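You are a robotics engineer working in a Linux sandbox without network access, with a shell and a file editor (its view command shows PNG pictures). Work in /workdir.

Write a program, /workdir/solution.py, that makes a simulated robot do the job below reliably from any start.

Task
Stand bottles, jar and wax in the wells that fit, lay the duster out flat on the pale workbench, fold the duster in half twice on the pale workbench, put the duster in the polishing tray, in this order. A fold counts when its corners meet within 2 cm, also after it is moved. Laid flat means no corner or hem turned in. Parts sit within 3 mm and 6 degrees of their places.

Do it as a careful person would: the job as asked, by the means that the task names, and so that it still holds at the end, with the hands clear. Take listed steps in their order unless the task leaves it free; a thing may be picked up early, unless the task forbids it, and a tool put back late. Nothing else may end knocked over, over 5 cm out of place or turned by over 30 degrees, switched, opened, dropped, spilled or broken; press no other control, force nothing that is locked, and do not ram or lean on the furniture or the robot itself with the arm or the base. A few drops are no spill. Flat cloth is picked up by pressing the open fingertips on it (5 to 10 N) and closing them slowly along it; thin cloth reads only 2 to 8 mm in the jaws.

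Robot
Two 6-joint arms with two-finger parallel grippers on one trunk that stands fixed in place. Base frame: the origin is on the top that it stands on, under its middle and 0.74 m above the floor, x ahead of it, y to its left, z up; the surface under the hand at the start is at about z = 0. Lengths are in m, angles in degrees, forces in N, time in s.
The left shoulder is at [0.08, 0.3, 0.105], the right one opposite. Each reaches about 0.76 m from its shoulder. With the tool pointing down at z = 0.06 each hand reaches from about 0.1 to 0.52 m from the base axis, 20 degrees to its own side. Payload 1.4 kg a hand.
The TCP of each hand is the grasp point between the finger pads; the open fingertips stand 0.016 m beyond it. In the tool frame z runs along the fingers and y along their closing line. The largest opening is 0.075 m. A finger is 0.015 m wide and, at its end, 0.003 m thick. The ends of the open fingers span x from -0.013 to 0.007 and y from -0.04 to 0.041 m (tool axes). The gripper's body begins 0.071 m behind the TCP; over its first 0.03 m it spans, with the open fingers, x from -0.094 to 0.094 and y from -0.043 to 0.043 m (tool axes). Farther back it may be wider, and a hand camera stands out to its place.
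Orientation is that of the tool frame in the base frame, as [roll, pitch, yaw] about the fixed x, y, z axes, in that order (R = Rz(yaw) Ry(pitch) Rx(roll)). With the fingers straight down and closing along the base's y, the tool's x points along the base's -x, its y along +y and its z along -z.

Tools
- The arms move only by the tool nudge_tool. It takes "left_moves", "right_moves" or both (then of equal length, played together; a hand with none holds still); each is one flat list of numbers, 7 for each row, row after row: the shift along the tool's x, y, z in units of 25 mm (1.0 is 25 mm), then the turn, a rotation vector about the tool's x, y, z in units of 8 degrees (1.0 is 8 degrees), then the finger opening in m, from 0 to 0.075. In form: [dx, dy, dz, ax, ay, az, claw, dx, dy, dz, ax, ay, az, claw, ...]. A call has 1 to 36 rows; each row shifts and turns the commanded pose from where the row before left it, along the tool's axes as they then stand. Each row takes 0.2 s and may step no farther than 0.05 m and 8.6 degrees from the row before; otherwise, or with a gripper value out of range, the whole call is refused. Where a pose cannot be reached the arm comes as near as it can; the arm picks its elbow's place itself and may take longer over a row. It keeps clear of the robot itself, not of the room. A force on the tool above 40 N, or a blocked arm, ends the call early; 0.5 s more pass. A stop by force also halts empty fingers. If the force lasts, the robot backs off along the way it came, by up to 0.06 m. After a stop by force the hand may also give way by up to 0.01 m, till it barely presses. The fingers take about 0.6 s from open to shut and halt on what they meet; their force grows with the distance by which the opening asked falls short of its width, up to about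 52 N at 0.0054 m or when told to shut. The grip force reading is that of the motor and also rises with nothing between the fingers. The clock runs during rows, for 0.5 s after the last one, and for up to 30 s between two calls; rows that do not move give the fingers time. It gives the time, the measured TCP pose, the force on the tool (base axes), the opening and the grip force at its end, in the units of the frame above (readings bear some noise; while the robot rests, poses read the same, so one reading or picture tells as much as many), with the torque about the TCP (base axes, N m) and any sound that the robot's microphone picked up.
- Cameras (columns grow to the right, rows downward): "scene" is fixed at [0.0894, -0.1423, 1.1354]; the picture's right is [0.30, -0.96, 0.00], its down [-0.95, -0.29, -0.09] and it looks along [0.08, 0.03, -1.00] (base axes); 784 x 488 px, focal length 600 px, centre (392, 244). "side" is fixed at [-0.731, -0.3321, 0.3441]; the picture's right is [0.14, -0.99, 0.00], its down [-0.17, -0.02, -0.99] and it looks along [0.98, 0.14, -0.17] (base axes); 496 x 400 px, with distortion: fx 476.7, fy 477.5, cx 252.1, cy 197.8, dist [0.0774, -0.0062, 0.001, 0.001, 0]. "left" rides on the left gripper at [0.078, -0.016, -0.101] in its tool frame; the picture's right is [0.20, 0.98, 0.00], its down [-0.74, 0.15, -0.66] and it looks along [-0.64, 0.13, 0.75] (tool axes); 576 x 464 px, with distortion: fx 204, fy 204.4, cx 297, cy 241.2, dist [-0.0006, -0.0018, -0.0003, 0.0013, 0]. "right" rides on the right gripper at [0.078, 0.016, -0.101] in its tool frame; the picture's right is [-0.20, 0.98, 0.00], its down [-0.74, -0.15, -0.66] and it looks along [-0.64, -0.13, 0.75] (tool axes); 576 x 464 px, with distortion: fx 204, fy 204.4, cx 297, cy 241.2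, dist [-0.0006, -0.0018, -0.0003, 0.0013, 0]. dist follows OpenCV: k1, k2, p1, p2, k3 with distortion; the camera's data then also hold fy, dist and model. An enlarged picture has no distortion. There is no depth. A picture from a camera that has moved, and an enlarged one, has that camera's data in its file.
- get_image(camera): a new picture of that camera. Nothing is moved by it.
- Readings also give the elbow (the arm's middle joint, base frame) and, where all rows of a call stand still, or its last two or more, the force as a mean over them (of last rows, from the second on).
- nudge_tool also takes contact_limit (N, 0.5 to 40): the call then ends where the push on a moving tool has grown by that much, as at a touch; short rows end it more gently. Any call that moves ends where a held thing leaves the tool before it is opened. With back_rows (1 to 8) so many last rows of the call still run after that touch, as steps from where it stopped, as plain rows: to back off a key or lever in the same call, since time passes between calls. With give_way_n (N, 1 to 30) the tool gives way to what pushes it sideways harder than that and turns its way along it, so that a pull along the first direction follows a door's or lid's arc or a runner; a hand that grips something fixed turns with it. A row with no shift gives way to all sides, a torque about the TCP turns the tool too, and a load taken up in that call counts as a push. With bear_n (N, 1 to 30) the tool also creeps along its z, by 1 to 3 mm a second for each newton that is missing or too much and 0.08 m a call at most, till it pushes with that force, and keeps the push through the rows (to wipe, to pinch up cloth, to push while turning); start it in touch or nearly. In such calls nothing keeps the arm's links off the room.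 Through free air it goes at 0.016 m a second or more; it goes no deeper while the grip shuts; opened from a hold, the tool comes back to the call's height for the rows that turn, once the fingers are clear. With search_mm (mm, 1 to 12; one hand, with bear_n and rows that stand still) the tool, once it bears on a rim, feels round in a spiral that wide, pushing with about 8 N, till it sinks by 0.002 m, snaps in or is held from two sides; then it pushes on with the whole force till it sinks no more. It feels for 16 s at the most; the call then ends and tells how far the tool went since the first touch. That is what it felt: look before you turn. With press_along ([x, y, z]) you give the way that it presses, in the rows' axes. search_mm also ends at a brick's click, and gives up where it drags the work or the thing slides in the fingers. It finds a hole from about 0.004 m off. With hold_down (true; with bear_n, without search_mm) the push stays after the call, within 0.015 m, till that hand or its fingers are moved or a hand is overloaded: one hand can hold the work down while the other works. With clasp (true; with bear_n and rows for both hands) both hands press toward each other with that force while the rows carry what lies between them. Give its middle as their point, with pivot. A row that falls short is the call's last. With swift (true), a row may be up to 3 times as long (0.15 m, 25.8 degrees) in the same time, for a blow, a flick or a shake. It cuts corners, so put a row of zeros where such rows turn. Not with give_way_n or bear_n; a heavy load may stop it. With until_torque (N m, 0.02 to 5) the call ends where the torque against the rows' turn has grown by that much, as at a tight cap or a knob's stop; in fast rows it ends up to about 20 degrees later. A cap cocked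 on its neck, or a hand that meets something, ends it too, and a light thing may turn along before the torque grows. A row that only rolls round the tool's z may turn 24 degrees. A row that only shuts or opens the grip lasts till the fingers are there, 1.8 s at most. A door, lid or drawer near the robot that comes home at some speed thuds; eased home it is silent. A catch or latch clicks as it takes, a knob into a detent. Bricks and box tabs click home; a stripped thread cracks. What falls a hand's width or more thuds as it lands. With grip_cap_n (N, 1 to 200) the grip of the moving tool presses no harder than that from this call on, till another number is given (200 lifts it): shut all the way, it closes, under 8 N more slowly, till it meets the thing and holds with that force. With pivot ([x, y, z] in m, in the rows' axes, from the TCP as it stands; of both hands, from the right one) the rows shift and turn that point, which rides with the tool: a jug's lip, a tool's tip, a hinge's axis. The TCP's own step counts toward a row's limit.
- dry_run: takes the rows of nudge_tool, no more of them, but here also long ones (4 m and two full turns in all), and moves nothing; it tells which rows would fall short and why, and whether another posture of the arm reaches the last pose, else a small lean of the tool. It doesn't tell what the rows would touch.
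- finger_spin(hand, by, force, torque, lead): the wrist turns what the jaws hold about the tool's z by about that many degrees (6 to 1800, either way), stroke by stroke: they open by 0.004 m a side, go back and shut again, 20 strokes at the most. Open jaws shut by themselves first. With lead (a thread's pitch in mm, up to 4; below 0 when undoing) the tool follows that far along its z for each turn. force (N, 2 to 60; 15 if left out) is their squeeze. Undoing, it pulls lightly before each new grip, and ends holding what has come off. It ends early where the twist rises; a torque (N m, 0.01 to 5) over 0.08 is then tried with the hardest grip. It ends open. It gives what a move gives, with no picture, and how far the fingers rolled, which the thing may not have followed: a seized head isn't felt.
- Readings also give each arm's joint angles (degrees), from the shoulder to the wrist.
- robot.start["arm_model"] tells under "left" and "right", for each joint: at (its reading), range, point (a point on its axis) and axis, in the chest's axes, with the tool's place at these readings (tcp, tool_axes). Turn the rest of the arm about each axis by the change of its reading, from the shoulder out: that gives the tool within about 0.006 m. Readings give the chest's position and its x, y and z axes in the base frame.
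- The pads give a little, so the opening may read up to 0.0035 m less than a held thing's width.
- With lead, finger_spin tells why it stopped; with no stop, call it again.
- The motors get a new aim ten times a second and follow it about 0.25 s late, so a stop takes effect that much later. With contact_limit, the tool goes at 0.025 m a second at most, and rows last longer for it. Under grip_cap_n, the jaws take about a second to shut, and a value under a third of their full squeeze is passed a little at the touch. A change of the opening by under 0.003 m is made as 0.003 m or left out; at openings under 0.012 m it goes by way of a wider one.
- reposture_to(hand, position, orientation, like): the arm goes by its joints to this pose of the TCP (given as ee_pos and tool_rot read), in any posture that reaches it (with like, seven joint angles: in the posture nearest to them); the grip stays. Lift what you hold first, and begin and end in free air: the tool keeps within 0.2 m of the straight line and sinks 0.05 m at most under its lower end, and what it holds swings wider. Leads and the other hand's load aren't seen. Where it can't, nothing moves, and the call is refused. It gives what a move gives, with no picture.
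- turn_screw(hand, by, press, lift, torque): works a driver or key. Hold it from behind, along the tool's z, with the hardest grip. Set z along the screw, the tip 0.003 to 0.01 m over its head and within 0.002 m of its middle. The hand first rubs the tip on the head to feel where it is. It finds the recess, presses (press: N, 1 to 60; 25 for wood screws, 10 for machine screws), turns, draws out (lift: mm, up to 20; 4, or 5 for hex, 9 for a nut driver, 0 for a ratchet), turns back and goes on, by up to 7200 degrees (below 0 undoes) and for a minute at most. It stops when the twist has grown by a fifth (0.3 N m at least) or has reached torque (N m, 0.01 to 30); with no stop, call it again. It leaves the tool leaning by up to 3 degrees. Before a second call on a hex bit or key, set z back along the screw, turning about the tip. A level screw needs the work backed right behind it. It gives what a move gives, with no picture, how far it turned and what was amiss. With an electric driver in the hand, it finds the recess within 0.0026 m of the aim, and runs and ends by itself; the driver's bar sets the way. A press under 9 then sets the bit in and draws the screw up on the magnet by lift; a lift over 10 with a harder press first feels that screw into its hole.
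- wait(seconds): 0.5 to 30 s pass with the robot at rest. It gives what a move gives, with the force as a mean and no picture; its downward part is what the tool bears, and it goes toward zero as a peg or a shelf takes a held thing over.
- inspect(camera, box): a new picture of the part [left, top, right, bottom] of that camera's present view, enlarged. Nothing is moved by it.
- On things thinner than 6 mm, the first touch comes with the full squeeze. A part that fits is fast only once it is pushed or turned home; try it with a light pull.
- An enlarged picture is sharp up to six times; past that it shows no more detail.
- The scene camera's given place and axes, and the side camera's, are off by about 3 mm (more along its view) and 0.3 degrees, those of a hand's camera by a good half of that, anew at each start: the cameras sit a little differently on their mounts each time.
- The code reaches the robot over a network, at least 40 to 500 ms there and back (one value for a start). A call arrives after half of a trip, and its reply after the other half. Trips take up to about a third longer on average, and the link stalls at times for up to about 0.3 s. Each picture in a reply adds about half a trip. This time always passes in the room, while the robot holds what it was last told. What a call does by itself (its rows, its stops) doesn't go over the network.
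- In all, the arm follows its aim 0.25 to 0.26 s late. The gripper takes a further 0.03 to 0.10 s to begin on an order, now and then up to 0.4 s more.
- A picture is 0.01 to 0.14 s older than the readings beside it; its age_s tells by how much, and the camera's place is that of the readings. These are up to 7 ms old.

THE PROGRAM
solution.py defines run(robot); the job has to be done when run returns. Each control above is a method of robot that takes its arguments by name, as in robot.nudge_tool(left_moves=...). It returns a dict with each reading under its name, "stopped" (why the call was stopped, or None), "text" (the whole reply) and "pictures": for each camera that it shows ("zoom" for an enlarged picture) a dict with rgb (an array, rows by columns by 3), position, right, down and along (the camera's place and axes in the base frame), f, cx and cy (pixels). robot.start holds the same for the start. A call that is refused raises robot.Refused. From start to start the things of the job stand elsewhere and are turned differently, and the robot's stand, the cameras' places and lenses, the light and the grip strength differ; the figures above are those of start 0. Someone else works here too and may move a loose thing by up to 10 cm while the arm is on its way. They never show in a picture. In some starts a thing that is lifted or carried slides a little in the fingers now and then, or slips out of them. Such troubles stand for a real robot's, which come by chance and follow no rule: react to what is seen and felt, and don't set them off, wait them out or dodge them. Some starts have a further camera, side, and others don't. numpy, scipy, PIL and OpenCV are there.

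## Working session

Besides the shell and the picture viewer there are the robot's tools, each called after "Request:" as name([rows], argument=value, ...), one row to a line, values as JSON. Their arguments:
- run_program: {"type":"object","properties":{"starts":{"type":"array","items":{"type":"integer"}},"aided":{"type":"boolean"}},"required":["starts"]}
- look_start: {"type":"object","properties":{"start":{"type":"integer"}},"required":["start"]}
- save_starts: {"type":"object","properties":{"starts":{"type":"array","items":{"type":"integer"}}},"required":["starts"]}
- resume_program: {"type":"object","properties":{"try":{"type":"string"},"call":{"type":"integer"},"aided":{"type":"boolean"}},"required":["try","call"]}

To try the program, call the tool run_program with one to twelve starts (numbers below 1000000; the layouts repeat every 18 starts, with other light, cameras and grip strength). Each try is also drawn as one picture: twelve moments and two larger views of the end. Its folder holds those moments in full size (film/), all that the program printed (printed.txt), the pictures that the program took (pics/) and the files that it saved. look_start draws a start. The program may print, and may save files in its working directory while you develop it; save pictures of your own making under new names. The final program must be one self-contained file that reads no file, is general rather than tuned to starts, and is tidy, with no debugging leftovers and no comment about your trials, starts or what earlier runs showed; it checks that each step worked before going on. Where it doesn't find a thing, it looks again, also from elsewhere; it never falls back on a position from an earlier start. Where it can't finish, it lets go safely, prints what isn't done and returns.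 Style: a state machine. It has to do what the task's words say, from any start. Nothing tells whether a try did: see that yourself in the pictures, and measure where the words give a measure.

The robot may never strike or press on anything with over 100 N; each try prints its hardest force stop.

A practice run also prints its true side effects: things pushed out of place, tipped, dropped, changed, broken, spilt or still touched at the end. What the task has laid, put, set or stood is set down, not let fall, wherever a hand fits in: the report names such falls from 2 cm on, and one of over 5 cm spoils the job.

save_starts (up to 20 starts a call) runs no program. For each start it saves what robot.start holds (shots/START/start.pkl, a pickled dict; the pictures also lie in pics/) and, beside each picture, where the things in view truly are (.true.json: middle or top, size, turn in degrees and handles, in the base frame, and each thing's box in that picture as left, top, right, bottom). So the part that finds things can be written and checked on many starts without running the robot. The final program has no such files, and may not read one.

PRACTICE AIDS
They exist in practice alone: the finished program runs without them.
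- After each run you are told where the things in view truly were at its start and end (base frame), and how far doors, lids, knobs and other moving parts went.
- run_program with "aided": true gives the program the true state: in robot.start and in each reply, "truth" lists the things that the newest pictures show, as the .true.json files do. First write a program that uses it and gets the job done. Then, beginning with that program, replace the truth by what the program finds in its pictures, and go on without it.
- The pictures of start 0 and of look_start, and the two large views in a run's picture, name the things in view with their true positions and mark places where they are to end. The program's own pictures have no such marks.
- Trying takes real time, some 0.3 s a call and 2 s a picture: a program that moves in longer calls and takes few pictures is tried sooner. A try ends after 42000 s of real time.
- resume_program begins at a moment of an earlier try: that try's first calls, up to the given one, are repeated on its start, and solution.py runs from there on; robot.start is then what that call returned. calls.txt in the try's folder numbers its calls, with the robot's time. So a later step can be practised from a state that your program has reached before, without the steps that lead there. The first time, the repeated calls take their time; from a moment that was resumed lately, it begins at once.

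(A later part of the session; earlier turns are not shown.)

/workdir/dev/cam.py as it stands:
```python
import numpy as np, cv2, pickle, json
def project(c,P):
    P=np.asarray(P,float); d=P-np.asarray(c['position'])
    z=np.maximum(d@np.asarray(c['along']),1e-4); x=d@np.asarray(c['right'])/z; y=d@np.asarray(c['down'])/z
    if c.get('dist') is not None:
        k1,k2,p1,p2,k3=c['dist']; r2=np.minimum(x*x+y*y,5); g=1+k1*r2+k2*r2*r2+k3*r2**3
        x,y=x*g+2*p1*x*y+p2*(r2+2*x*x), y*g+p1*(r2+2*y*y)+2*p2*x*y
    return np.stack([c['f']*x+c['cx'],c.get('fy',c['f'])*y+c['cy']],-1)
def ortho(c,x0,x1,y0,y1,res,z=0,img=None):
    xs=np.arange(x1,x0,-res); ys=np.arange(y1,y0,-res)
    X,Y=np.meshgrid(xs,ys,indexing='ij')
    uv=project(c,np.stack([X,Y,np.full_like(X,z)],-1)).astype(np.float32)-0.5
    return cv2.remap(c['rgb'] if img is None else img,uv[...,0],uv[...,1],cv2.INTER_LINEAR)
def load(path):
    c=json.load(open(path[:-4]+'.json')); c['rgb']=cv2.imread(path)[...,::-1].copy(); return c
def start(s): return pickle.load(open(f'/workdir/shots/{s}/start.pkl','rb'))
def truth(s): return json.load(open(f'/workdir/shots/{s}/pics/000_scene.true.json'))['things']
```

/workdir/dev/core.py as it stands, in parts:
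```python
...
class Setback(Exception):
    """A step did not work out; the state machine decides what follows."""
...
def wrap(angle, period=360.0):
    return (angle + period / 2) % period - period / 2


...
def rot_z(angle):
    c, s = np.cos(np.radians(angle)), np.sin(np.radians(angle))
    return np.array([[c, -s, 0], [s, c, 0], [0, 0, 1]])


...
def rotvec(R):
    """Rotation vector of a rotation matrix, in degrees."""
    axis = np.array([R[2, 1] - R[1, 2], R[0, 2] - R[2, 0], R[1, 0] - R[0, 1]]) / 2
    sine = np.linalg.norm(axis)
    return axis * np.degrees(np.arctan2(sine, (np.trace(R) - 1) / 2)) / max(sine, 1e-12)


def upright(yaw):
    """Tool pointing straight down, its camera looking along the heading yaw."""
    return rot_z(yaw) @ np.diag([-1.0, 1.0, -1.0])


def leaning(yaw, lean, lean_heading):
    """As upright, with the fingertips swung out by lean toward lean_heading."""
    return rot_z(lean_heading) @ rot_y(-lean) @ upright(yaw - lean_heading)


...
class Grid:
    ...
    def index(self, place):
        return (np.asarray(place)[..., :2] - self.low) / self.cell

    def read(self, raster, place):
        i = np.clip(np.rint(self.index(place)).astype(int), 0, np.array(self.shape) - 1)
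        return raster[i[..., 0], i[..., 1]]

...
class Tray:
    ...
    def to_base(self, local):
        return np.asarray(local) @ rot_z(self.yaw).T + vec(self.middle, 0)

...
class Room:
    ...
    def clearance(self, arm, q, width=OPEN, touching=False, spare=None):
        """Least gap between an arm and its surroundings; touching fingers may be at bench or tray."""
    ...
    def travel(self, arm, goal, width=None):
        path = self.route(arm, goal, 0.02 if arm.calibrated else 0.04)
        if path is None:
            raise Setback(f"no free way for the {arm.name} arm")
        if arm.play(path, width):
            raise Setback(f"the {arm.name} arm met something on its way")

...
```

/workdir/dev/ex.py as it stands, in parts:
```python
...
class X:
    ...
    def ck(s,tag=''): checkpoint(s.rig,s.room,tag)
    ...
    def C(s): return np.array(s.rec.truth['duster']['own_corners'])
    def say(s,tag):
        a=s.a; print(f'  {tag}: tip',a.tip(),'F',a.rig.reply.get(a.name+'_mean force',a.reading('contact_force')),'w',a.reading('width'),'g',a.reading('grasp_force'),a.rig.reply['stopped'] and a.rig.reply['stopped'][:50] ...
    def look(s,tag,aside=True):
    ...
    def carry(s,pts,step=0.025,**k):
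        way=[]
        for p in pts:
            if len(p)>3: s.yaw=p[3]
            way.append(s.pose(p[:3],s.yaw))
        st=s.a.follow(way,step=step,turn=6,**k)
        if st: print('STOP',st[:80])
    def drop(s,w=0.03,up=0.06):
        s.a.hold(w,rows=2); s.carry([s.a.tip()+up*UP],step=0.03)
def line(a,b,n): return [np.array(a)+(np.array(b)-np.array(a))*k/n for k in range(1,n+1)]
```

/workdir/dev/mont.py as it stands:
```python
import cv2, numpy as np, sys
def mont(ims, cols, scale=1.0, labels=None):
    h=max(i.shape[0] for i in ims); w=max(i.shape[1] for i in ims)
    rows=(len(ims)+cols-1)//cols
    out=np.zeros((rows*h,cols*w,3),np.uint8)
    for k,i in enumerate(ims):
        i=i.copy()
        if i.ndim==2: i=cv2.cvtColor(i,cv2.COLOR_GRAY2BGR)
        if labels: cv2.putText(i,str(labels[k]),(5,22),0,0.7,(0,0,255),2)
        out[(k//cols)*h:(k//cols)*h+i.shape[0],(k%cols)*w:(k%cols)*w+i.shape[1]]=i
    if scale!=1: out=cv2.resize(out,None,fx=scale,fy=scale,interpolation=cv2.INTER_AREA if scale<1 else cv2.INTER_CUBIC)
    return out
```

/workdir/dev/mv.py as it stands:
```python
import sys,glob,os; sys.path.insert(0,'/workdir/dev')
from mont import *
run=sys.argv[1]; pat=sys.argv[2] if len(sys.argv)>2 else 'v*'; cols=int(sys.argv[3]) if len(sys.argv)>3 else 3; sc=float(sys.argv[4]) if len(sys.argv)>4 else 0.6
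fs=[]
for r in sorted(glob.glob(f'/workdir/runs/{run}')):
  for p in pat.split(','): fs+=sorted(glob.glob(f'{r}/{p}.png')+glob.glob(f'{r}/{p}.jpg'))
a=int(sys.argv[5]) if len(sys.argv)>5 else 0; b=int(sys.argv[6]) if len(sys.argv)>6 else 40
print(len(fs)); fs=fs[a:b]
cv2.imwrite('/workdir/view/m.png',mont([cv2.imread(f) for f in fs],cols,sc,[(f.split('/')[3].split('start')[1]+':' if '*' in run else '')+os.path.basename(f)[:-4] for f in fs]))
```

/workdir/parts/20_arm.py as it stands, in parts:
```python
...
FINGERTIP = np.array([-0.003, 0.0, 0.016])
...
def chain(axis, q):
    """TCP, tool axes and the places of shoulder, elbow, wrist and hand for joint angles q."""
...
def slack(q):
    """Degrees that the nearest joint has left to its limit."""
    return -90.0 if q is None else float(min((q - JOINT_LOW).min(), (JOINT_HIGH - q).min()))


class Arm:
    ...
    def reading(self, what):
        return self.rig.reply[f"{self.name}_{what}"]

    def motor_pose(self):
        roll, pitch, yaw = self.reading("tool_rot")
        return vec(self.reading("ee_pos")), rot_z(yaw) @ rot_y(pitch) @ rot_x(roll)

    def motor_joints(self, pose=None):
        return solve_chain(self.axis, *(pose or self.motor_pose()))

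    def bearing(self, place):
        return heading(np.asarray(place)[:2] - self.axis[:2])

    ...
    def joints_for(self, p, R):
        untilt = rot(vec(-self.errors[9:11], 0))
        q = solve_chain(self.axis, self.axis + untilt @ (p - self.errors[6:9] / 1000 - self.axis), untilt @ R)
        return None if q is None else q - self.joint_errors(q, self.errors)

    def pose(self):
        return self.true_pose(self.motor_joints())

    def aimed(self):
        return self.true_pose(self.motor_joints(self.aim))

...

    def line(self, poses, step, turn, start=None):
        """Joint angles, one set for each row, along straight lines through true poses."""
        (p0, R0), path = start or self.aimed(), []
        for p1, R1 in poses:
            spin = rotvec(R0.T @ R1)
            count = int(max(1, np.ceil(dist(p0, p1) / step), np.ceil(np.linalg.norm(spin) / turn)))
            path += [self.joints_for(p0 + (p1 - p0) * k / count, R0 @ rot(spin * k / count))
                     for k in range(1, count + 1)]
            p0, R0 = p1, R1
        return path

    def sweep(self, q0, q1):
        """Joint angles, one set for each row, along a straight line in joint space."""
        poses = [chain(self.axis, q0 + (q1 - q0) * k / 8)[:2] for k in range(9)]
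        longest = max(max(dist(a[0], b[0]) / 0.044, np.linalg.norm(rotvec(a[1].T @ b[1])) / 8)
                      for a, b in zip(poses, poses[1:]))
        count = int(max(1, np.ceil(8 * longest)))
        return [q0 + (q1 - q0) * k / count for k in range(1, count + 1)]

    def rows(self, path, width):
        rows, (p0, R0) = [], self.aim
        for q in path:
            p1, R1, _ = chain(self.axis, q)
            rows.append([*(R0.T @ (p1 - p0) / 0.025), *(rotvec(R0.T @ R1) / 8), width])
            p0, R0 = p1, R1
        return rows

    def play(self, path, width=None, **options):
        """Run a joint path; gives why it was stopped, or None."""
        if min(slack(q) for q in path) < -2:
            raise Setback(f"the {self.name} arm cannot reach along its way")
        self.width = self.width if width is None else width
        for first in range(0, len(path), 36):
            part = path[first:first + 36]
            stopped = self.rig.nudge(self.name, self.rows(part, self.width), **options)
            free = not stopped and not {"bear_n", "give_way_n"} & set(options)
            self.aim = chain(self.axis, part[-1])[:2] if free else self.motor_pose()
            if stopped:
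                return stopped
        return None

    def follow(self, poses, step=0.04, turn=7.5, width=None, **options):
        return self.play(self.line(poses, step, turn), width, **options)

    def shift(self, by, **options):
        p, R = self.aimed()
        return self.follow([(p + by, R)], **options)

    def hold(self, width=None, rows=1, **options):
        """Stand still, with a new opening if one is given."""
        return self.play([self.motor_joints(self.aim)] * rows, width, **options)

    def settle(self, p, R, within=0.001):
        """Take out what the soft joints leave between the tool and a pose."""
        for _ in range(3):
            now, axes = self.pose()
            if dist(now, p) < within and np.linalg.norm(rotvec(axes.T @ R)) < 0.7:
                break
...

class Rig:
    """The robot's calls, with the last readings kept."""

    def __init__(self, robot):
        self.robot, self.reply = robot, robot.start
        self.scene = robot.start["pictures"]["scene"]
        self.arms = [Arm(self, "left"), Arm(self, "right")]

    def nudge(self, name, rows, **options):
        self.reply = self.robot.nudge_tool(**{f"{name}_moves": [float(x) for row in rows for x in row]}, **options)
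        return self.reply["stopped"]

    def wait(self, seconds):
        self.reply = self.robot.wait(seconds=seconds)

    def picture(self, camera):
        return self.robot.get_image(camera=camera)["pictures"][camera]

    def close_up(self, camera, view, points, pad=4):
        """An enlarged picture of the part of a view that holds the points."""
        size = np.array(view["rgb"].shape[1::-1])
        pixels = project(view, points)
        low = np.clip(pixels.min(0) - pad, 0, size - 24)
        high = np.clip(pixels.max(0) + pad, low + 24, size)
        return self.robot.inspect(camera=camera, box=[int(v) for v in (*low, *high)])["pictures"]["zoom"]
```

Request:
resume_program(try="015_start9", call=58, aided=true)

```text
start 9: the program ran to its end; ended at 147 s after 22 calls; force stops 0; side effects: none; picture: runs/018_start9/film.png
truly, at the start (base frame, m): polishing tray middle [0.243, -0.012, 0.014], turned 29.0 degrees; shellac bottle middle [0.284, 0.028, 0.054], turned 29.0 degrees; oil bottle middle [0.244, -0.119, 0.046], turned 29.0 degrees; pumice jar middle [0.323, -0.065, 0.034], turned 29.0 degrees; wax stick middle [0.201, -0.029, 0.044], turned 29.0 degrees; duster middle [0.294, 0.571, 0.017], its own corners [[0.241, 0.458, 0.001], [0.215, 0.587, 0.001], [0.411, 0.645, 0.001], [0.406, 0.59, 0.001]], 27% lying open; pale workbench top [0.16, 0.345, 0.0], turned -90.0 degrees; polishing tray top [0.26, -0.043, 0.006], turned 29.0 degrees
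truly, at the end (base frame, m): polishing tray middle [0.243, -0.012, 0.014], turned 29.0 degrees; shellac bottle middle [0.284, 0.028, 0.054], turned 29.0 degrees; oil bottle middle [0.244, -0.119, 0.046], turned 29.0 degrees; pumice jar middle [0.323, -0.065, 0.034], turned 29.0 degrees; wax stick middle [0.201, -0.029, 0.044], turned 29.0 degrees; duster middle [0.312, 0.434, 0.012], its own corners [[0.194, 0.29, 0.047], [0.284, 0.592, 0.001], [0.336, 0.507, 0.004], [0.376, 0.5, 0.039]], 33% lying open; pale workbench top [0.16, 0.345, 0.0], turned -90.0 degrees; polishing tray top [0.26, -0.043, 0.006], turned 29.0 degrees; wiring chart middle [0.001, 0.915, 0.133], turned 90.0 degrees; yellow plug middle [0.385, 0.753, 0.007], turned 90.0 degrees
  shut: tip [0.379 0.458 0.001] F [0.1, 0.16, 8.43] w 0.0026 g 7.7 None
CK 70 hang t=126
[[0.331 0.41  0.521]
 [0.416 0.439 0.195]
 [0.314 0.468 0.158]
 [0.348 0.356 0.203]]
laid [[0.194, 0.29, 0.047], [0.284, 0.592, 0.001], [0.336, 0.507, 0.004], [0.376, 0.5, 0.039]] 0.33 0.048 {}
CK 80 laid t=146
```

```bash
cd /workdir; python3 dev/mv.py 018_start9 'v*sidez,v*right,v*side,o*' 3 0.8
```

```text
5
```

View /workdir/view/m.png

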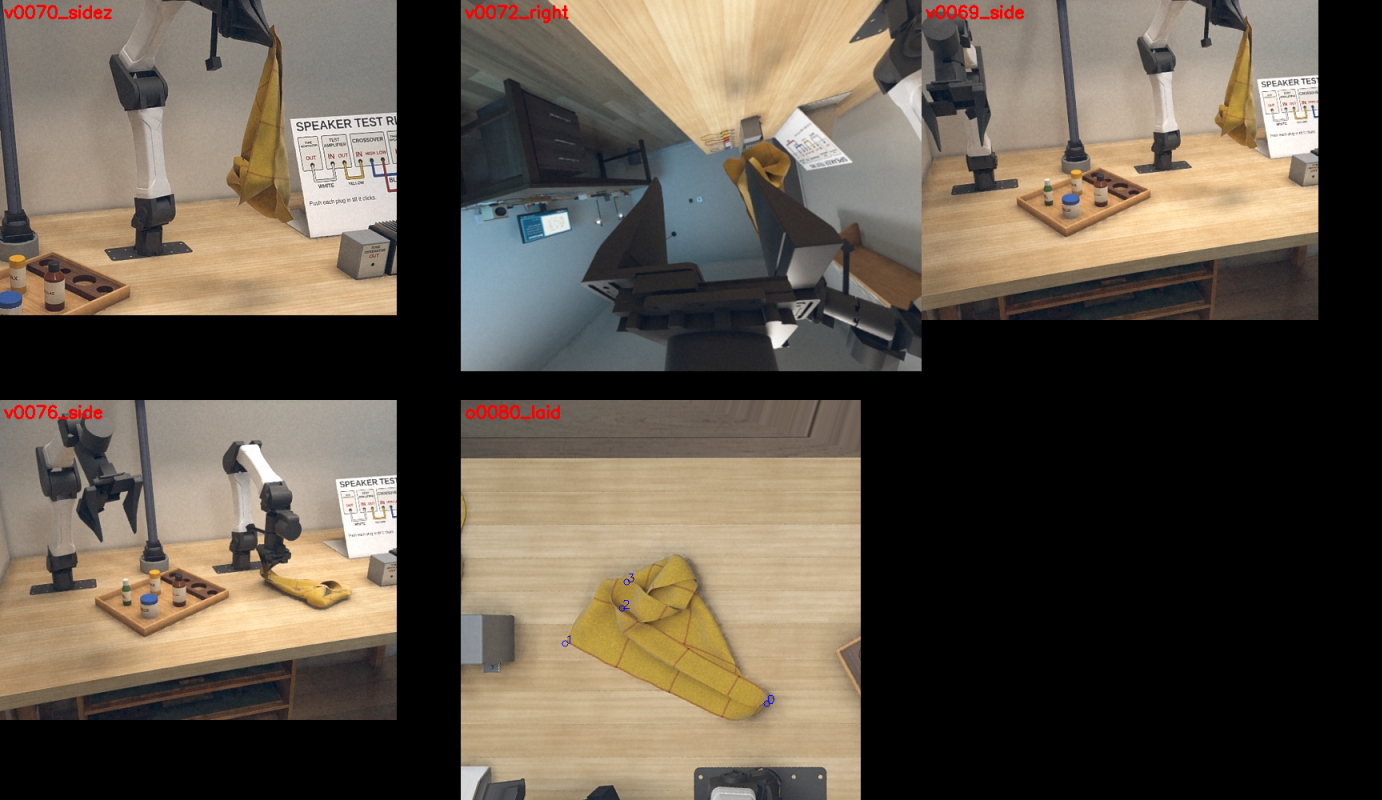

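```bash
cd /workdir; cat > solution.py <<'E'
import sys; sys.path.insert(0,'/workdir/dev')
from ex import *
def run(robot):
    x=X(robot,'018_start9',70); a=x.a
    v=x.rig.picture('side')
    def see():
        x.rig.wait(1.5); x.rig.close_up('side',v,np.array([[0.33,0.55,0.36],[0.33,0.28,0.03]])); print(x.C.round(2).tolist(),a.reading('width'))
    see()
    p,R=a.aimed()
    def shake(d,n,slow=1):
        path=[]
        for k in range(n):
            for t in ([1,0] if slow==1 else [.5,1,.5,0]): path.append(a.joints_for(p+np.array(d)*t,R))
        print(a.play(path,swift=True)); see()
    shake([0,0,-0.06],6); shake([0,0.1,0],6); shake([0.06,0,-0.06],5,2); shake([0,0.16,-0.03],4,2)
    x.ck()
E
```

```text
(no output)
```

Request:
resume_program(try="018_start9", call=70, aided=true)

```text
start 9: the program ran to its end; ended at 153 s after 15 calls; force stops 0; side effects: pk cloth is still touched; picture: runs/019_start9/film.png
truly, at the start (base frame, m): polishing tray middle [0.243, -0.012, 0.014], turned 29.0 degrees; shellac bottle middle [0.284, 0.028, 0.054], turned 29.0 degrees; oil bottle middle [0.244, -0.119, 0.046], turned 29.0 degrees; pumice jar middle [0.323, -0.065, 0.034], turned 29.0 degrees; wax stick middle [0.201, -0.029, 0.044], turned 29.0 degrees; duster middle [0.294, 0.571, 0.017], its own corners [[0.241, 0.458, 0.001], [0.215, 0.587, 0.001], [0.411, 0.645, 0.001], [0.406, 0.59, 0.001]], 27% lying open; pale workbench top [0.16, 0.345, 0.0], turned -90.0 degrees; polishing tray top [0.26, -0.043, 0.006], turned 29.0 degrees
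truly, at the end (base frame, m): polishing tray middle [0.243, -0.012, 0.014], turned 29.0 degrees; shellac bottle middle [0.284, 0.028, 0.054], turned 29.0 degrees; oil bottle middle [0.244, -0.119, 0.046], turned 29.0 degrees; pumice jar middle [0.323, -0.065, 0.034], turned 29.0 degrees; wax stick middle [0.201, -0.029, 0.044], turned 29.0 degrees; duster middle [0.33, 0.411, 0.258], its own corners [[0.332, 0.41, 0.526], [0.399, 0.388, 0.188], [0.305, 0.353, 0.028], [0.321, 0.356, 0.193]], 10% lying open; pale workbench top [0.16, 0.345, 0.0], turned -90.0 degrees; polishing tray top [0.26, -0.043, 0.006], turned 29.0 degrees
[[0.33, 0.41, 0.52], [0.42, 0.43, 0.2], [0.32, 0.47, 0.16], [0.34, 0.35, 0.2]] 0.0022
None
[[0.33, 0.41, 0.52], [0.38, 0.38, 0.18], [0.28, 0.39, 0.02], [0.29, 0.39, 0.19]] 0.0022
None
[[0.33, 0.41, 0.52], [0.39, 0.39, 0.18], [0.29, 0.38, 0.02], [0.31, 0.37, 0.19]] 0.0022
None
[[0.33, 0.41, 0.52], [0.38, 0.38, 0.18], [0.29, 0.39, 0.03], [0.3, 0.38, 0.19]] 0.0022
None
[[0.33, 0.41, 0.53], [0.4, 0.41, 0.19], [0.3, 0.39, 0.02], [0.32, 0.37, 0.19]] 0.0022
CK 85  t=153
```

```bash
cd /workdir; python3 dev/mv.py 019_start9 'v*sidez' 5 0.8
```

```text
5
```

View /workdir/view/m.png

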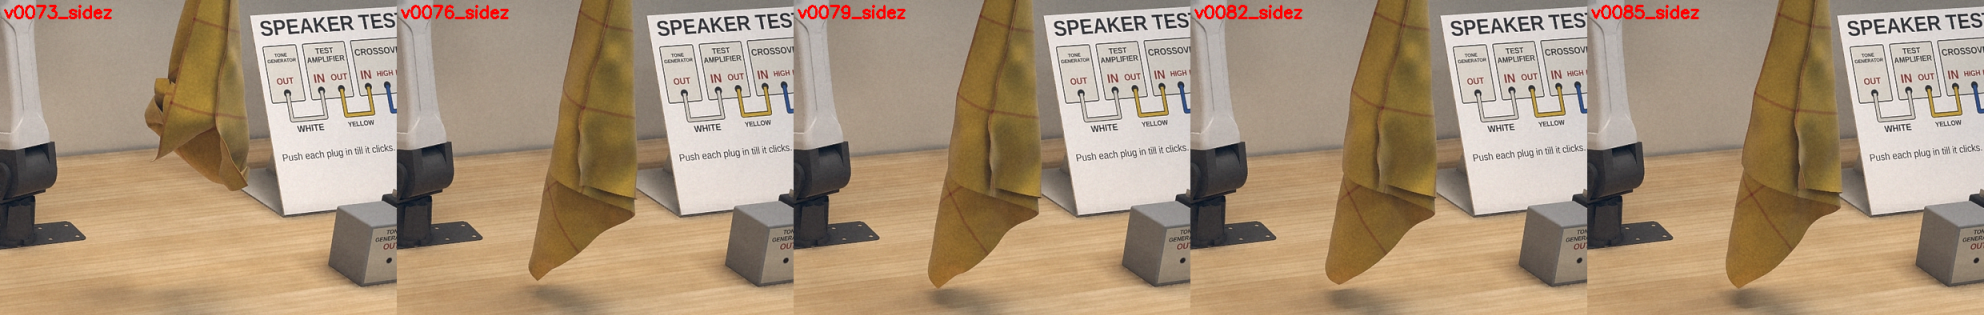

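```bash
cd /workdir; cat > solution.py <<'E'
import sys; sys.path.insert(0,'/workdir/dev')
from ex import *
def run(robot):
    x=X(robot,'019_start9',85); a=x.a; print(x.C)
    x.yaw=3
    x.carry(line([0.33,0.42,0.5],[0.48,0.57,0.5],3)+line([0.48,0.57,0.5],[0.46,0.55,0.42],2)+line([0.46,0.55,0.42],[0.3,0.40,0.1],6)+line([0.3,0.40,0.1],[0.17,0.28,0.03],3))
    x.rig.picture('side'); x.drop(); x.look('laid'); x.ck('laid')
E
```

```text
(no output)
```

Request:
resume_program(try="019_start9", call=85, aided=true)

```text
start 9: the program ran to its end; ended at 169 s after 7 calls; force stops 0; side effects: none; picture: runs/020_start9/film.png
truly, at the start (base frame, m): polishing tray middle [0.243, -0.012, 0.014], turned 29.0 degrees; shellac bottle middle [0.284, 0.028, 0.054], turned 29.0 degrees; oil bottle middle [0.244, -0.119, 0.046], turned 29.0 degrees; pumice jar middle [0.323, -0.065, 0.034], turned 29.0 degrees; wax stick middle [0.201, -0.029, 0.044], turned 29.0 degrees; duster middle [0.294, 0.571, 0.017], its own corners [[0.241, 0.458, 0.001], [0.215, 0.587, 0.001], [0.411, 0.645, 0.001], [0.406, 0.59, 0.001]], 27% lying open; pale workbench top [0.16, 0.345, 0.0], turned -90.0 degrees; polishing tray top [0.26, -0.043, 0.006], turned 29.0 degrees
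truly, at the end (base frame, m): polishing tray middle [0.243, -0.012, 0.014], turned 29.0 degrees; shellac bottle middle [0.284, 0.028, 0.054], turned 29.0 degrees; oil bottle middle [0.244, -0.119, 0.046], turned 29.0 degrees; pumice jar middle [0.323, -0.065, 0.034], turned 29.0 degrees; wax stick middle [0.201, -0.029, 0.044], turned 29.0 degrees; duster middle [0.329, 0.43, 0.008], its own corners [[0.245, 0.316, 0.013], [0.27, 0.55, 0.001], [0.451, 0.552, 0.001], [0.381, 0.528, 0.021]], 39% lying open; pale workbench top [0.16, 0.345, 0.0], turned -90.0 degrees; polishing tray top [0.26, -0.043, 0.006], turned 29.0 degrees; wiring chart middle [0.001, 0.915, 0.133], turned 90.0 degrees; yellow plug middle [0.385, 0.753, 0.007], turned 90.0 degrees; yellow plug middle [0.385, 0.807, 0.007], turned 90.0 degrees
[[0.332 0.41  0.526]
 [0.398 0.407 0.186]
 [0.302 0.39  0.024]
 [0.317 0.371 0.191]]
laid [[0.245, 0.316, 0.013], [0.27, 0.55, 0.001], [0.451, 0.552, 0.001], [0.381, 0.528, 0.021]] 0.39 0.035 {}
CK 92 laid t=169
```

```bash
cd /workdir; cat > solution.py <<'E'
import sys; sys.path.insert(0,'/workdir/dev')
from ex import *
def run(robot):
    x=X(robot,'019_start9',85); a=x.a; print(x.C)
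    x.yaw=3
    x.carry(line([0.33,0.42,0.5],[0.25,0.28,0.5],3)+line([0.25,0.28,0.5],[0.27,0.30,0.42],2)+line([0.27,0.30,0.42],[0.39,0.44,0.1],6)+line([0.39,0.44,0.1],[0.5,0.58,0.03],3))
    x.rig.picture('side'); x.drop(); x.look('laid'); x.ck('laid')
E
```

```text
(no output)
```

Request:
resume_program(try="019_start9", call=85, aided=true)

```text
start 9: the program ran to its end; ended at 168 s after 7 calls; force stops 0; side effects: none; picture: runs/021_start9/film.png
truly, at the start (base frame, m): polishing tray middle [0.243, -0.012, 0.014], turned 29.0 degrees; shellac bottle middle [0.284, 0.028, 0.054], turned 29.0 degrees; oil bottle middle [0.244, -0.119, 0.046], turned 29.0 degrees; pumice jar middle [0.323, -0.065, 0.034], turned 29.0 degrees; wax stick middle [0.201, -0.029, 0.044], turned 29.0 degrees; duster middle [0.294, 0.571, 0.017], its own corners [[0.241, 0.458, 0.001], [0.215, 0.587, 0.001], [0.411, 0.645, 0.001], [0.406, 0.59, 0.001]], 27% lying open; pale workbench top [0.16, 0.345, 0.0], turned -90.0 degrees; polishing tray top [0.26, -0.043, 0.006], turned 29.0 degrees
truly, at the end (base frame, m): polishing tray middle [0.243, -0.012, 0.014], turned 29.0 degrees; shellac bottle middle [0.284, 0.028, 0.054], turned 29.0 degrees; oil bottle middle [0.244, -0.119, 0.046], turned 29.0 degrees; pumice jar middle [0.323, -0.065, 0.034], turned 29.0 degrees; wax stick middle [0.201, -0.029, 0.044], turned 29.0 degrees; duster middle [0.359, 0.422, 0.011], its own corners [[0.531, 0.592, 0.001], [0.344, 0.429, 0.001], [0.348, 0.258, 0.001], [0.394, 0.402, 0.001]], 35% lying open; pale workbench top [0.16, 0.345, 0.0], turned -90.0 degrees; polishing tray top [0.26, -0.043, 0.006], turned 29.0 degrees; yellow plug middle [0.385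, 0.753, 0.007], turned 90.0 degrees; yellow plug middle [0.385, 0.807, 0.007], turned 90.0 degrees; wiring chart middle [0.001, 0.915, 0.133], turned 90.0 degrees; yellow lead middle [0.476, 0.78, 0.003]
[[0.332 0.41  0.526]
 [0.398 0.407 0.186]
 [0.302 0.39  0.024]
 [0.317 0.371 0.191]]
laid [[0.531, 0.592, 0.001], [0.344, 0.429, 0.001], [0.348, 0.258, 0.001], [0.394, 0.402, 0.001]] 0.35 0.037 {}
CK 92 laid t=167
```

```bash
cd /workdir; python3 dev/mv.py '02[01]_start9' 'o*' 2 1.3
```

```text
2
```

View /workdir/view/m.png

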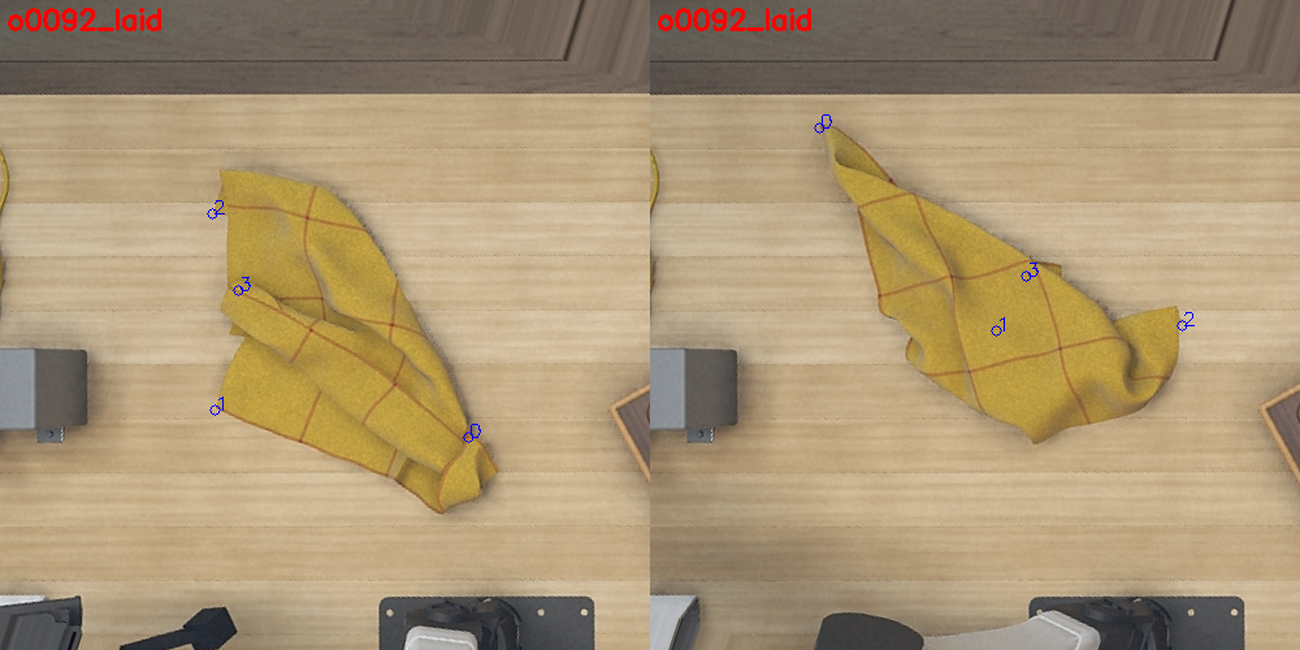

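```bash
cd /workdir
cat > solution.py <<'E'
import sys; sys.path.insert(0,'/workdir/dev')
from ex import *
def run(robot):
    x=X(robot,'011_start9',32); a=x.a; tray=x.room.tray
    # grip +x rim of the tray (local), fingers closing across the rim
    best=None
    for loc,n in (((0.1166,-0.03),0),((-0.1166,-0.03),0),((0,-0.1566),90),((0,0.1566),90),((0.1166,0.04),0)):
        p=tray.to_base(vec(loc,0.026)); 
        for yaw in (tray.yaw+n+90,tray.yaw+n-90):
            R=upright(yaw); q=a.joints_for(p,R); q2=a.joints_for(p+0.1*UP,R)
            if min(slack(q),slack(q2))>3:
                c=x.room.clearance(a,q,0.03,True); print(loc,round(wrap(yaw)),round(slack(q)),round(c,3))
                if loc==(0.1166,0.04): best=p,R
    p,R=best
    x.room.travel(a,a.joints_for(p+0.1*UP,R),0.03); a.follow([(p+0.03*UP,R)]); a.settle(p+0.03*UP,R); a.follow([(p,R)],step=0.01); x.rig.picture('left')
    a.hold(0.0); x.say('grip'); x.rig.picture('left')
    a.follow([(p+[0,0.06,0],R)],step=0.01); x.say('slid'); x.rig.picture('scene'); print(x.rec.truth['polishing tray'])
    c=vec(tray.middle,0)+[0,0.06,0]; p1=p+[0,0.06,0]
    a.follow([(c+rot_z(t)@(p1-c),rot_z(t)@R) for t in range(-3,-31,-3)],step=0.01); x.say('turned'); x.rig.picture('scene'); print(x.rec.truth['polishing tray'])
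    a.hold(0.03); a.shift(0.1*UP)
E
```

```text
(no output)
```

Request:
resume_program(try="011_start9", call=32, aided=true)

```text
start 9: the program crashed; ended at 49 s after 0 calls; force stops 0; side effects: none; picture: runs/022_start9/film.png
truly, at the start (base frame, m): polishing tray middle [0.243, -0.012, 0.014], turned 29.0 degrees; shellac bottle middle [0.284, 0.028, 0.054], turned 29.0 degrees; oil bottle middle [0.244, -0.119, 0.046], turned 29.0 degrees; pumice jar middle [0.323, -0.065, 0.034], turned 29.0 degrees; wax stick middle [0.201, -0.029, 0.044], turned 29.0 degrees; duster middle [0.294, 0.571, 0.017], its own corners [[0.241, 0.458, 0.001], [0.215, 0.587, 0.001], [0.411, 0.645, 0.001], [0.406, 0.59, 0.001]], 27% lying open; pale workbench top [0.16, 0.345, 0.0], turned -90.0 degrees; polishing tray top [0.26, -0.043, 0.006], turned 29.0 degrees
truly, at the end (base frame, m): polishing tray middle [0.243, -0.012, 0.014], turned 29.0 degrees; shellac bottle middle [0.284, 0.028, 0.054], turned 29.0 degrees; oil bottle middle [0.244, -0.119, 0.046], turned 29.0 degrees; pumice jar middle [0.323, -0.065, 0.034], turned 29.0 degrees; wax stick middle [0.201, -0.029, 0.044], turned 29.0 degrees; duster middle [0.294, 0.571, 0.017], its own corners [[0.241, 0.458, 0.001], [0.215, 0.587, 0.001], [0.411, 0.645, 0.001], [0.406, 0.59, 0.001]], 27% lying open; pale workbench top [0.16, 0.345, 0.0], turned -90.0 degrees; polishing tray top [0.26, -0.043, 0.006], turned 29.0 degrees
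(0, 0.1566) -151 30 0.017
(0, 0.1566) 29 30 0.017
Traceback (most recent call last):
  File "solution.py", line 14, in run
    p,R=best
    ^^^
TypeError: cannot unpack non-iterable NoneType object
```

```bash
cd /workdir; sed -i 's/q2=a.joints_for(p+0.1\*UP,R)/q2=a.joints_for(p+0.05*UP,R)/; s/x.room.travel(a,a.joints_for(p+0.1\*UP,R),0.03)/x.room.travel(a,a.joints_for(p+0.05*UP,R),0.03)/; s/a.shift(0.1\*UP)/a.shift(0.05*UP)/' solution.py
```

```text
(no output)
```

Request:
resume_program(try="011_start9", call=32, aided=true)

```text
start 9: the program ran to its end; ended at 63 s after 13 calls; force stops 0; side effects: none; picture: runs/023_start9/film.png
truly, at the start (base frame, m): polishing tray middle [0.243, -0.012, 0.014], turned 29.0 degrees; shellac bottle middle [0.284, 0.028, 0.054], turned 29.0 degrees; oil bottle middle [0.244, -0.119, 0.046], turned 29.0 degrees; pumice jar middle [0.323, -0.065, 0.034], turned 29.0 degrees; wax stick middle [0.201, -0.029, 0.044], turned 29.0 degrees; duster middle [0.294, 0.571, 0.017], its own corners [[0.241, 0.458, 0.001], [0.215, 0.587, 0.001], [0.411, 0.645, 0.001], [0.406, 0.59, 0.001]], 27% lying open; pale workbench top [0.16, 0.345, 0.0], turned -90.0 degrees; polishing tray top [0.26, -0.043, 0.006], turned 29.0 degrees
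truly, at the end (base frame, m): polishing tray middle [0.246, 0.04, 0.014], turned 3.0 degrees; shellac bottle middle [0.3, 0.058, 0.054], turned 3.0 degrees; oil bottle middle [0.2, -0.057, 0.046], turned 3.0 degrees; pumice jar middle [0.295, -0.043, 0.034], turned 3.0 degrees; wax stick middle [0.201, 0.043, 0.044], turned 3.0 degrees; duster middle [0.294, 0.571, 0.017], its own corners [[0.241, 0.458, 0.001], [0.215, 0.587, 0.001], [0.411, 0.645, 0.001], [0.406, 0.59, 0.001]], 27% lying open; pale workbench top [0.16, 0.345, 0.0], turned -90.0 degrees; polishing tray top [0.248, 0.004, 0.006], turned 3.0 degrees
(-0.1166, -0.03) -61 14 0.013
(0, 0.1566) -151 30 0.017
(0, 0.1566) 29 30 0.017
(0.1166, 0.04) -61 23 -0.003
  grip: tip [0.331 0.079 0.01 ] F [-1.83, 1.26, 0.55] w 0.0067 g 51.3 None
  slid: tip [0.332 0.133 0.01 ] F [1.9, -7.1, 4.5] w 0.0067 g 50.7 None
{'name': 'polishing tray', 'centre': [0.246, 0.039, 0.014], 'size': [0.24, 0.32, 0.028], 'yaw': 30.0, 'tilt': 0, 'foot_top_z': [0.0, 0.028]}
  turned: tip [0.364 0.084 0.01 ] F [-3.1, 2.1, 1.6] w 0.0067 g 51.0 None
{'name': 'polishing tray', 'centre': [0.246, 0.04, 0.014], 'size': [0.24, 0.32, 0.028], 'yaw': 3.0, 'tilt': 0, 'foot_top_z': [0.0, 0.028]}
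```

```bash
cd /workdir; python3 - <<'E'
p='parts/20_arm.py'; s=open(p).read()
a=s.index("    def line(self, poses"); b=s.index("    def sweep(self")
s=s[:a]+'''    def easy_pose(self, tip, yaw, least=0.0):
        """The pose with the fingertips at a place, leaning outward no more than the joints need."""
        for lean in np.arange(least, 100, 2.0):
            R = leaning(yaw, lean, self.bearing(tip))
            if slack(self.joints_for(tip - R @ FINGERTIP, R)) > 4:
                return tip - R @ FINGERTIP, R
        raise Setback(f"the {self.name} hand cannot reach {np.round(tip, 2)}")

'''+s[b:]
a=s.index("    def play(self, path"); b=s.index("class Rig:")
s=s[:a]+'''    def play(self, path, width=None, **options):
        return self.rig.play([self], [path], width, **options)

    def follow(self, poses, **options):
        return self.rig.follow([self], [[pose] for pose in poses], **options)

    def shift(self, by, **options):
        p, R = self.aimed()
        return self.follow([(p + by, R)], **options)

    def hold(self, width=None, rows=1, **options):
        return self.rig.hold([self], width, rows, **options)

    def settle(self, p, R):
        self.rig.settle([self], [(p, R)])


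def lines(arms, stations, step, turn):
    """For each arm the joint angles, row by row, along straight lines through its poses."""
    paths, last = [[] for _ in arms], [arm.aimed() for arm in arms]
    for poses in stations:
        moves = [(p1 - p0, rotvec(R0.T @ R1)) for (p0, R0), (p1, R1) in zip(last, poses)]
        count = int(np.ceil(max(max(np.linalg.norm(d) / step, np.linalg.norm(w) / turn, 1) for d, w in moves)))
        for arm, path, (p, R), (d, w) in zip(arms, paths, last, moves):
            path += [arm.joints_for(p + d * k / count, R @ rot(w * k / count)) for k in range(1, count + 1)]
        last = poses
    return paths


'''+s[b:]
a=s.index("    def nudge(self, name"); b=s.index("    def wait(self")
s=s[:a]+'''    def play(self, arms, paths, width=None, **options):
        """Run joint paths of equal length together; gives why they were stopped, or None."""
        if min(slack(q) for path in paths for q in path) < -2:
            raise Setback("a pose on the way is out of reach")
        for arm in arms:
            arm.width = arm.width if width is None else width
        for first in range(0, len(paths[0]), 36):
            parts = [path[first:first + 36] for path in paths]
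            moves = {f"{arm.name}_moves": arm.rows(part) for arm, part in zip(arms, parts)}
            self.reply = self.robot.nudge_tool(**moves, **options)
            free = not self.reply["stopped"] and not {"bear_n", "give_way_n"} & set(options)
            for arm, part in zip(arms, parts):
                arm.aim = chain(arm.axis, part[-1])[:2] if free else arm.motor_pose()
            if self.reply["stopped"]:
                return self.reply["stopped"]
        return None

    def follow(self, arms, stations, step=0.04, turn=7.5, **options):
        return self.play(arms, lines(arms, stations, step, turn), **options)

    def hold(self, arms, width=None, rows=1, **options):
        """Stand still, with a new opening if one is given."""
        return self.play(arms, [[arm.motor_joints(arm.aim)] * rows for arm in arms], width, **options)

    def settle(self, arms, poses):
        """Take out what the soft joints leave between the tools and their poses."""
        for _ in range(3):
            misses = [(p - now[0], R @ now[1].T) for (p, R), now in zip(poses, (arm.pose() for arm in arms))]
            if all(np.linalg.norm(d) < 0.001 and np.linalg.norm(rotvec(turn)) < 0.7 for d, turn in misses):
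                break
            aims = [arm.aimed() for arm in arms]
            self.follow(arms, [[(p + d, turn @ R) for (p, R), (d, turn) in zip(aims, misses)]])

'''+s[b:]
s=s.replace('''    def rows(self, path, width):
        rows, (p0, R0) = [], self.aim
        for q in path:
            p1, R1, _ = chain(self.axis, q)
            rows.append([*(R0.T @ (p1 - p0) / 0.025), *(rotvec(R0.T @ R1) / 8), width])''','''    def rows(self, path):
        rows, (p0, R0) = [], self.aim
        for q in path:
            p1, R1, _ = chain(self.axis, q)
            rows += vec(R0.T @ (p1 - p0) / 0.025, rotvec(R0.T @ R1) / 8, self.width).tolist()''')
open(p,'w').write(s)
E
cat dev/lib.py | sed -n '/def settle/,/def /p;/def nudge/,/def /p;/def send/,/def /p;/def go/,/def /p'
```

```text
    def go(s,ways,step=0.03,turn=8,**kw):
        rows={}
        for h,way in ways.items():
            rows[h],s.aim[h],s.w[h]=s.rows(h,way,step,turn)
        n=max(len(r) for r in rows.values())
        for h in rows: rows[h]+=[[0]*6+[s.w[h]]]*(n-len(rows[h]))
        for k in range(0,n,36):
            s.r=s.robot.nudge_tool(**{h+'_moves':[float(x) for r in rows[h][k:k+36] for x in r] for h in rows},**kw)
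            odd=[l for l in s.r['text'].split('\n') if not any(l.startswith(x) for x in('clock','left_','right_','chest','left joints','right joints','stops so far'))]
            if odd and not (kw.get('contact_limit') and len(odd)==1 and 'changed by as much' in odd[0]): print('   !',s.r['clock'],odd)
            if s.r['stopped'] or any('out of reach' in l for l in odd):
                for h in rows: s.aim[h]=s.pose(h)
                if s.r['stopped']: return False
        if kw.get('bear_n') or kw.get('give_way_n'):
            for h in rows: s.aim[h]=s.pose(h)
        return True
    def move(s,h,p=None,R=None,w=None,**kw): return s.go({h:[(p,R,w)]},**kw)
    def settle(s,h,tol=0.001,n=2):
        for _ in range(n):
            t=s.aim[h]; m=s.pose(h)
            if np.linalg.norm(t[0]-m[0])<tol: break
            s.aim[h]=m; s.move(h,t[0],t[1])
    def grip(s,h,w,n=1,**kw): return s.go({h:[(None,None,w,n)]},**kw)
```

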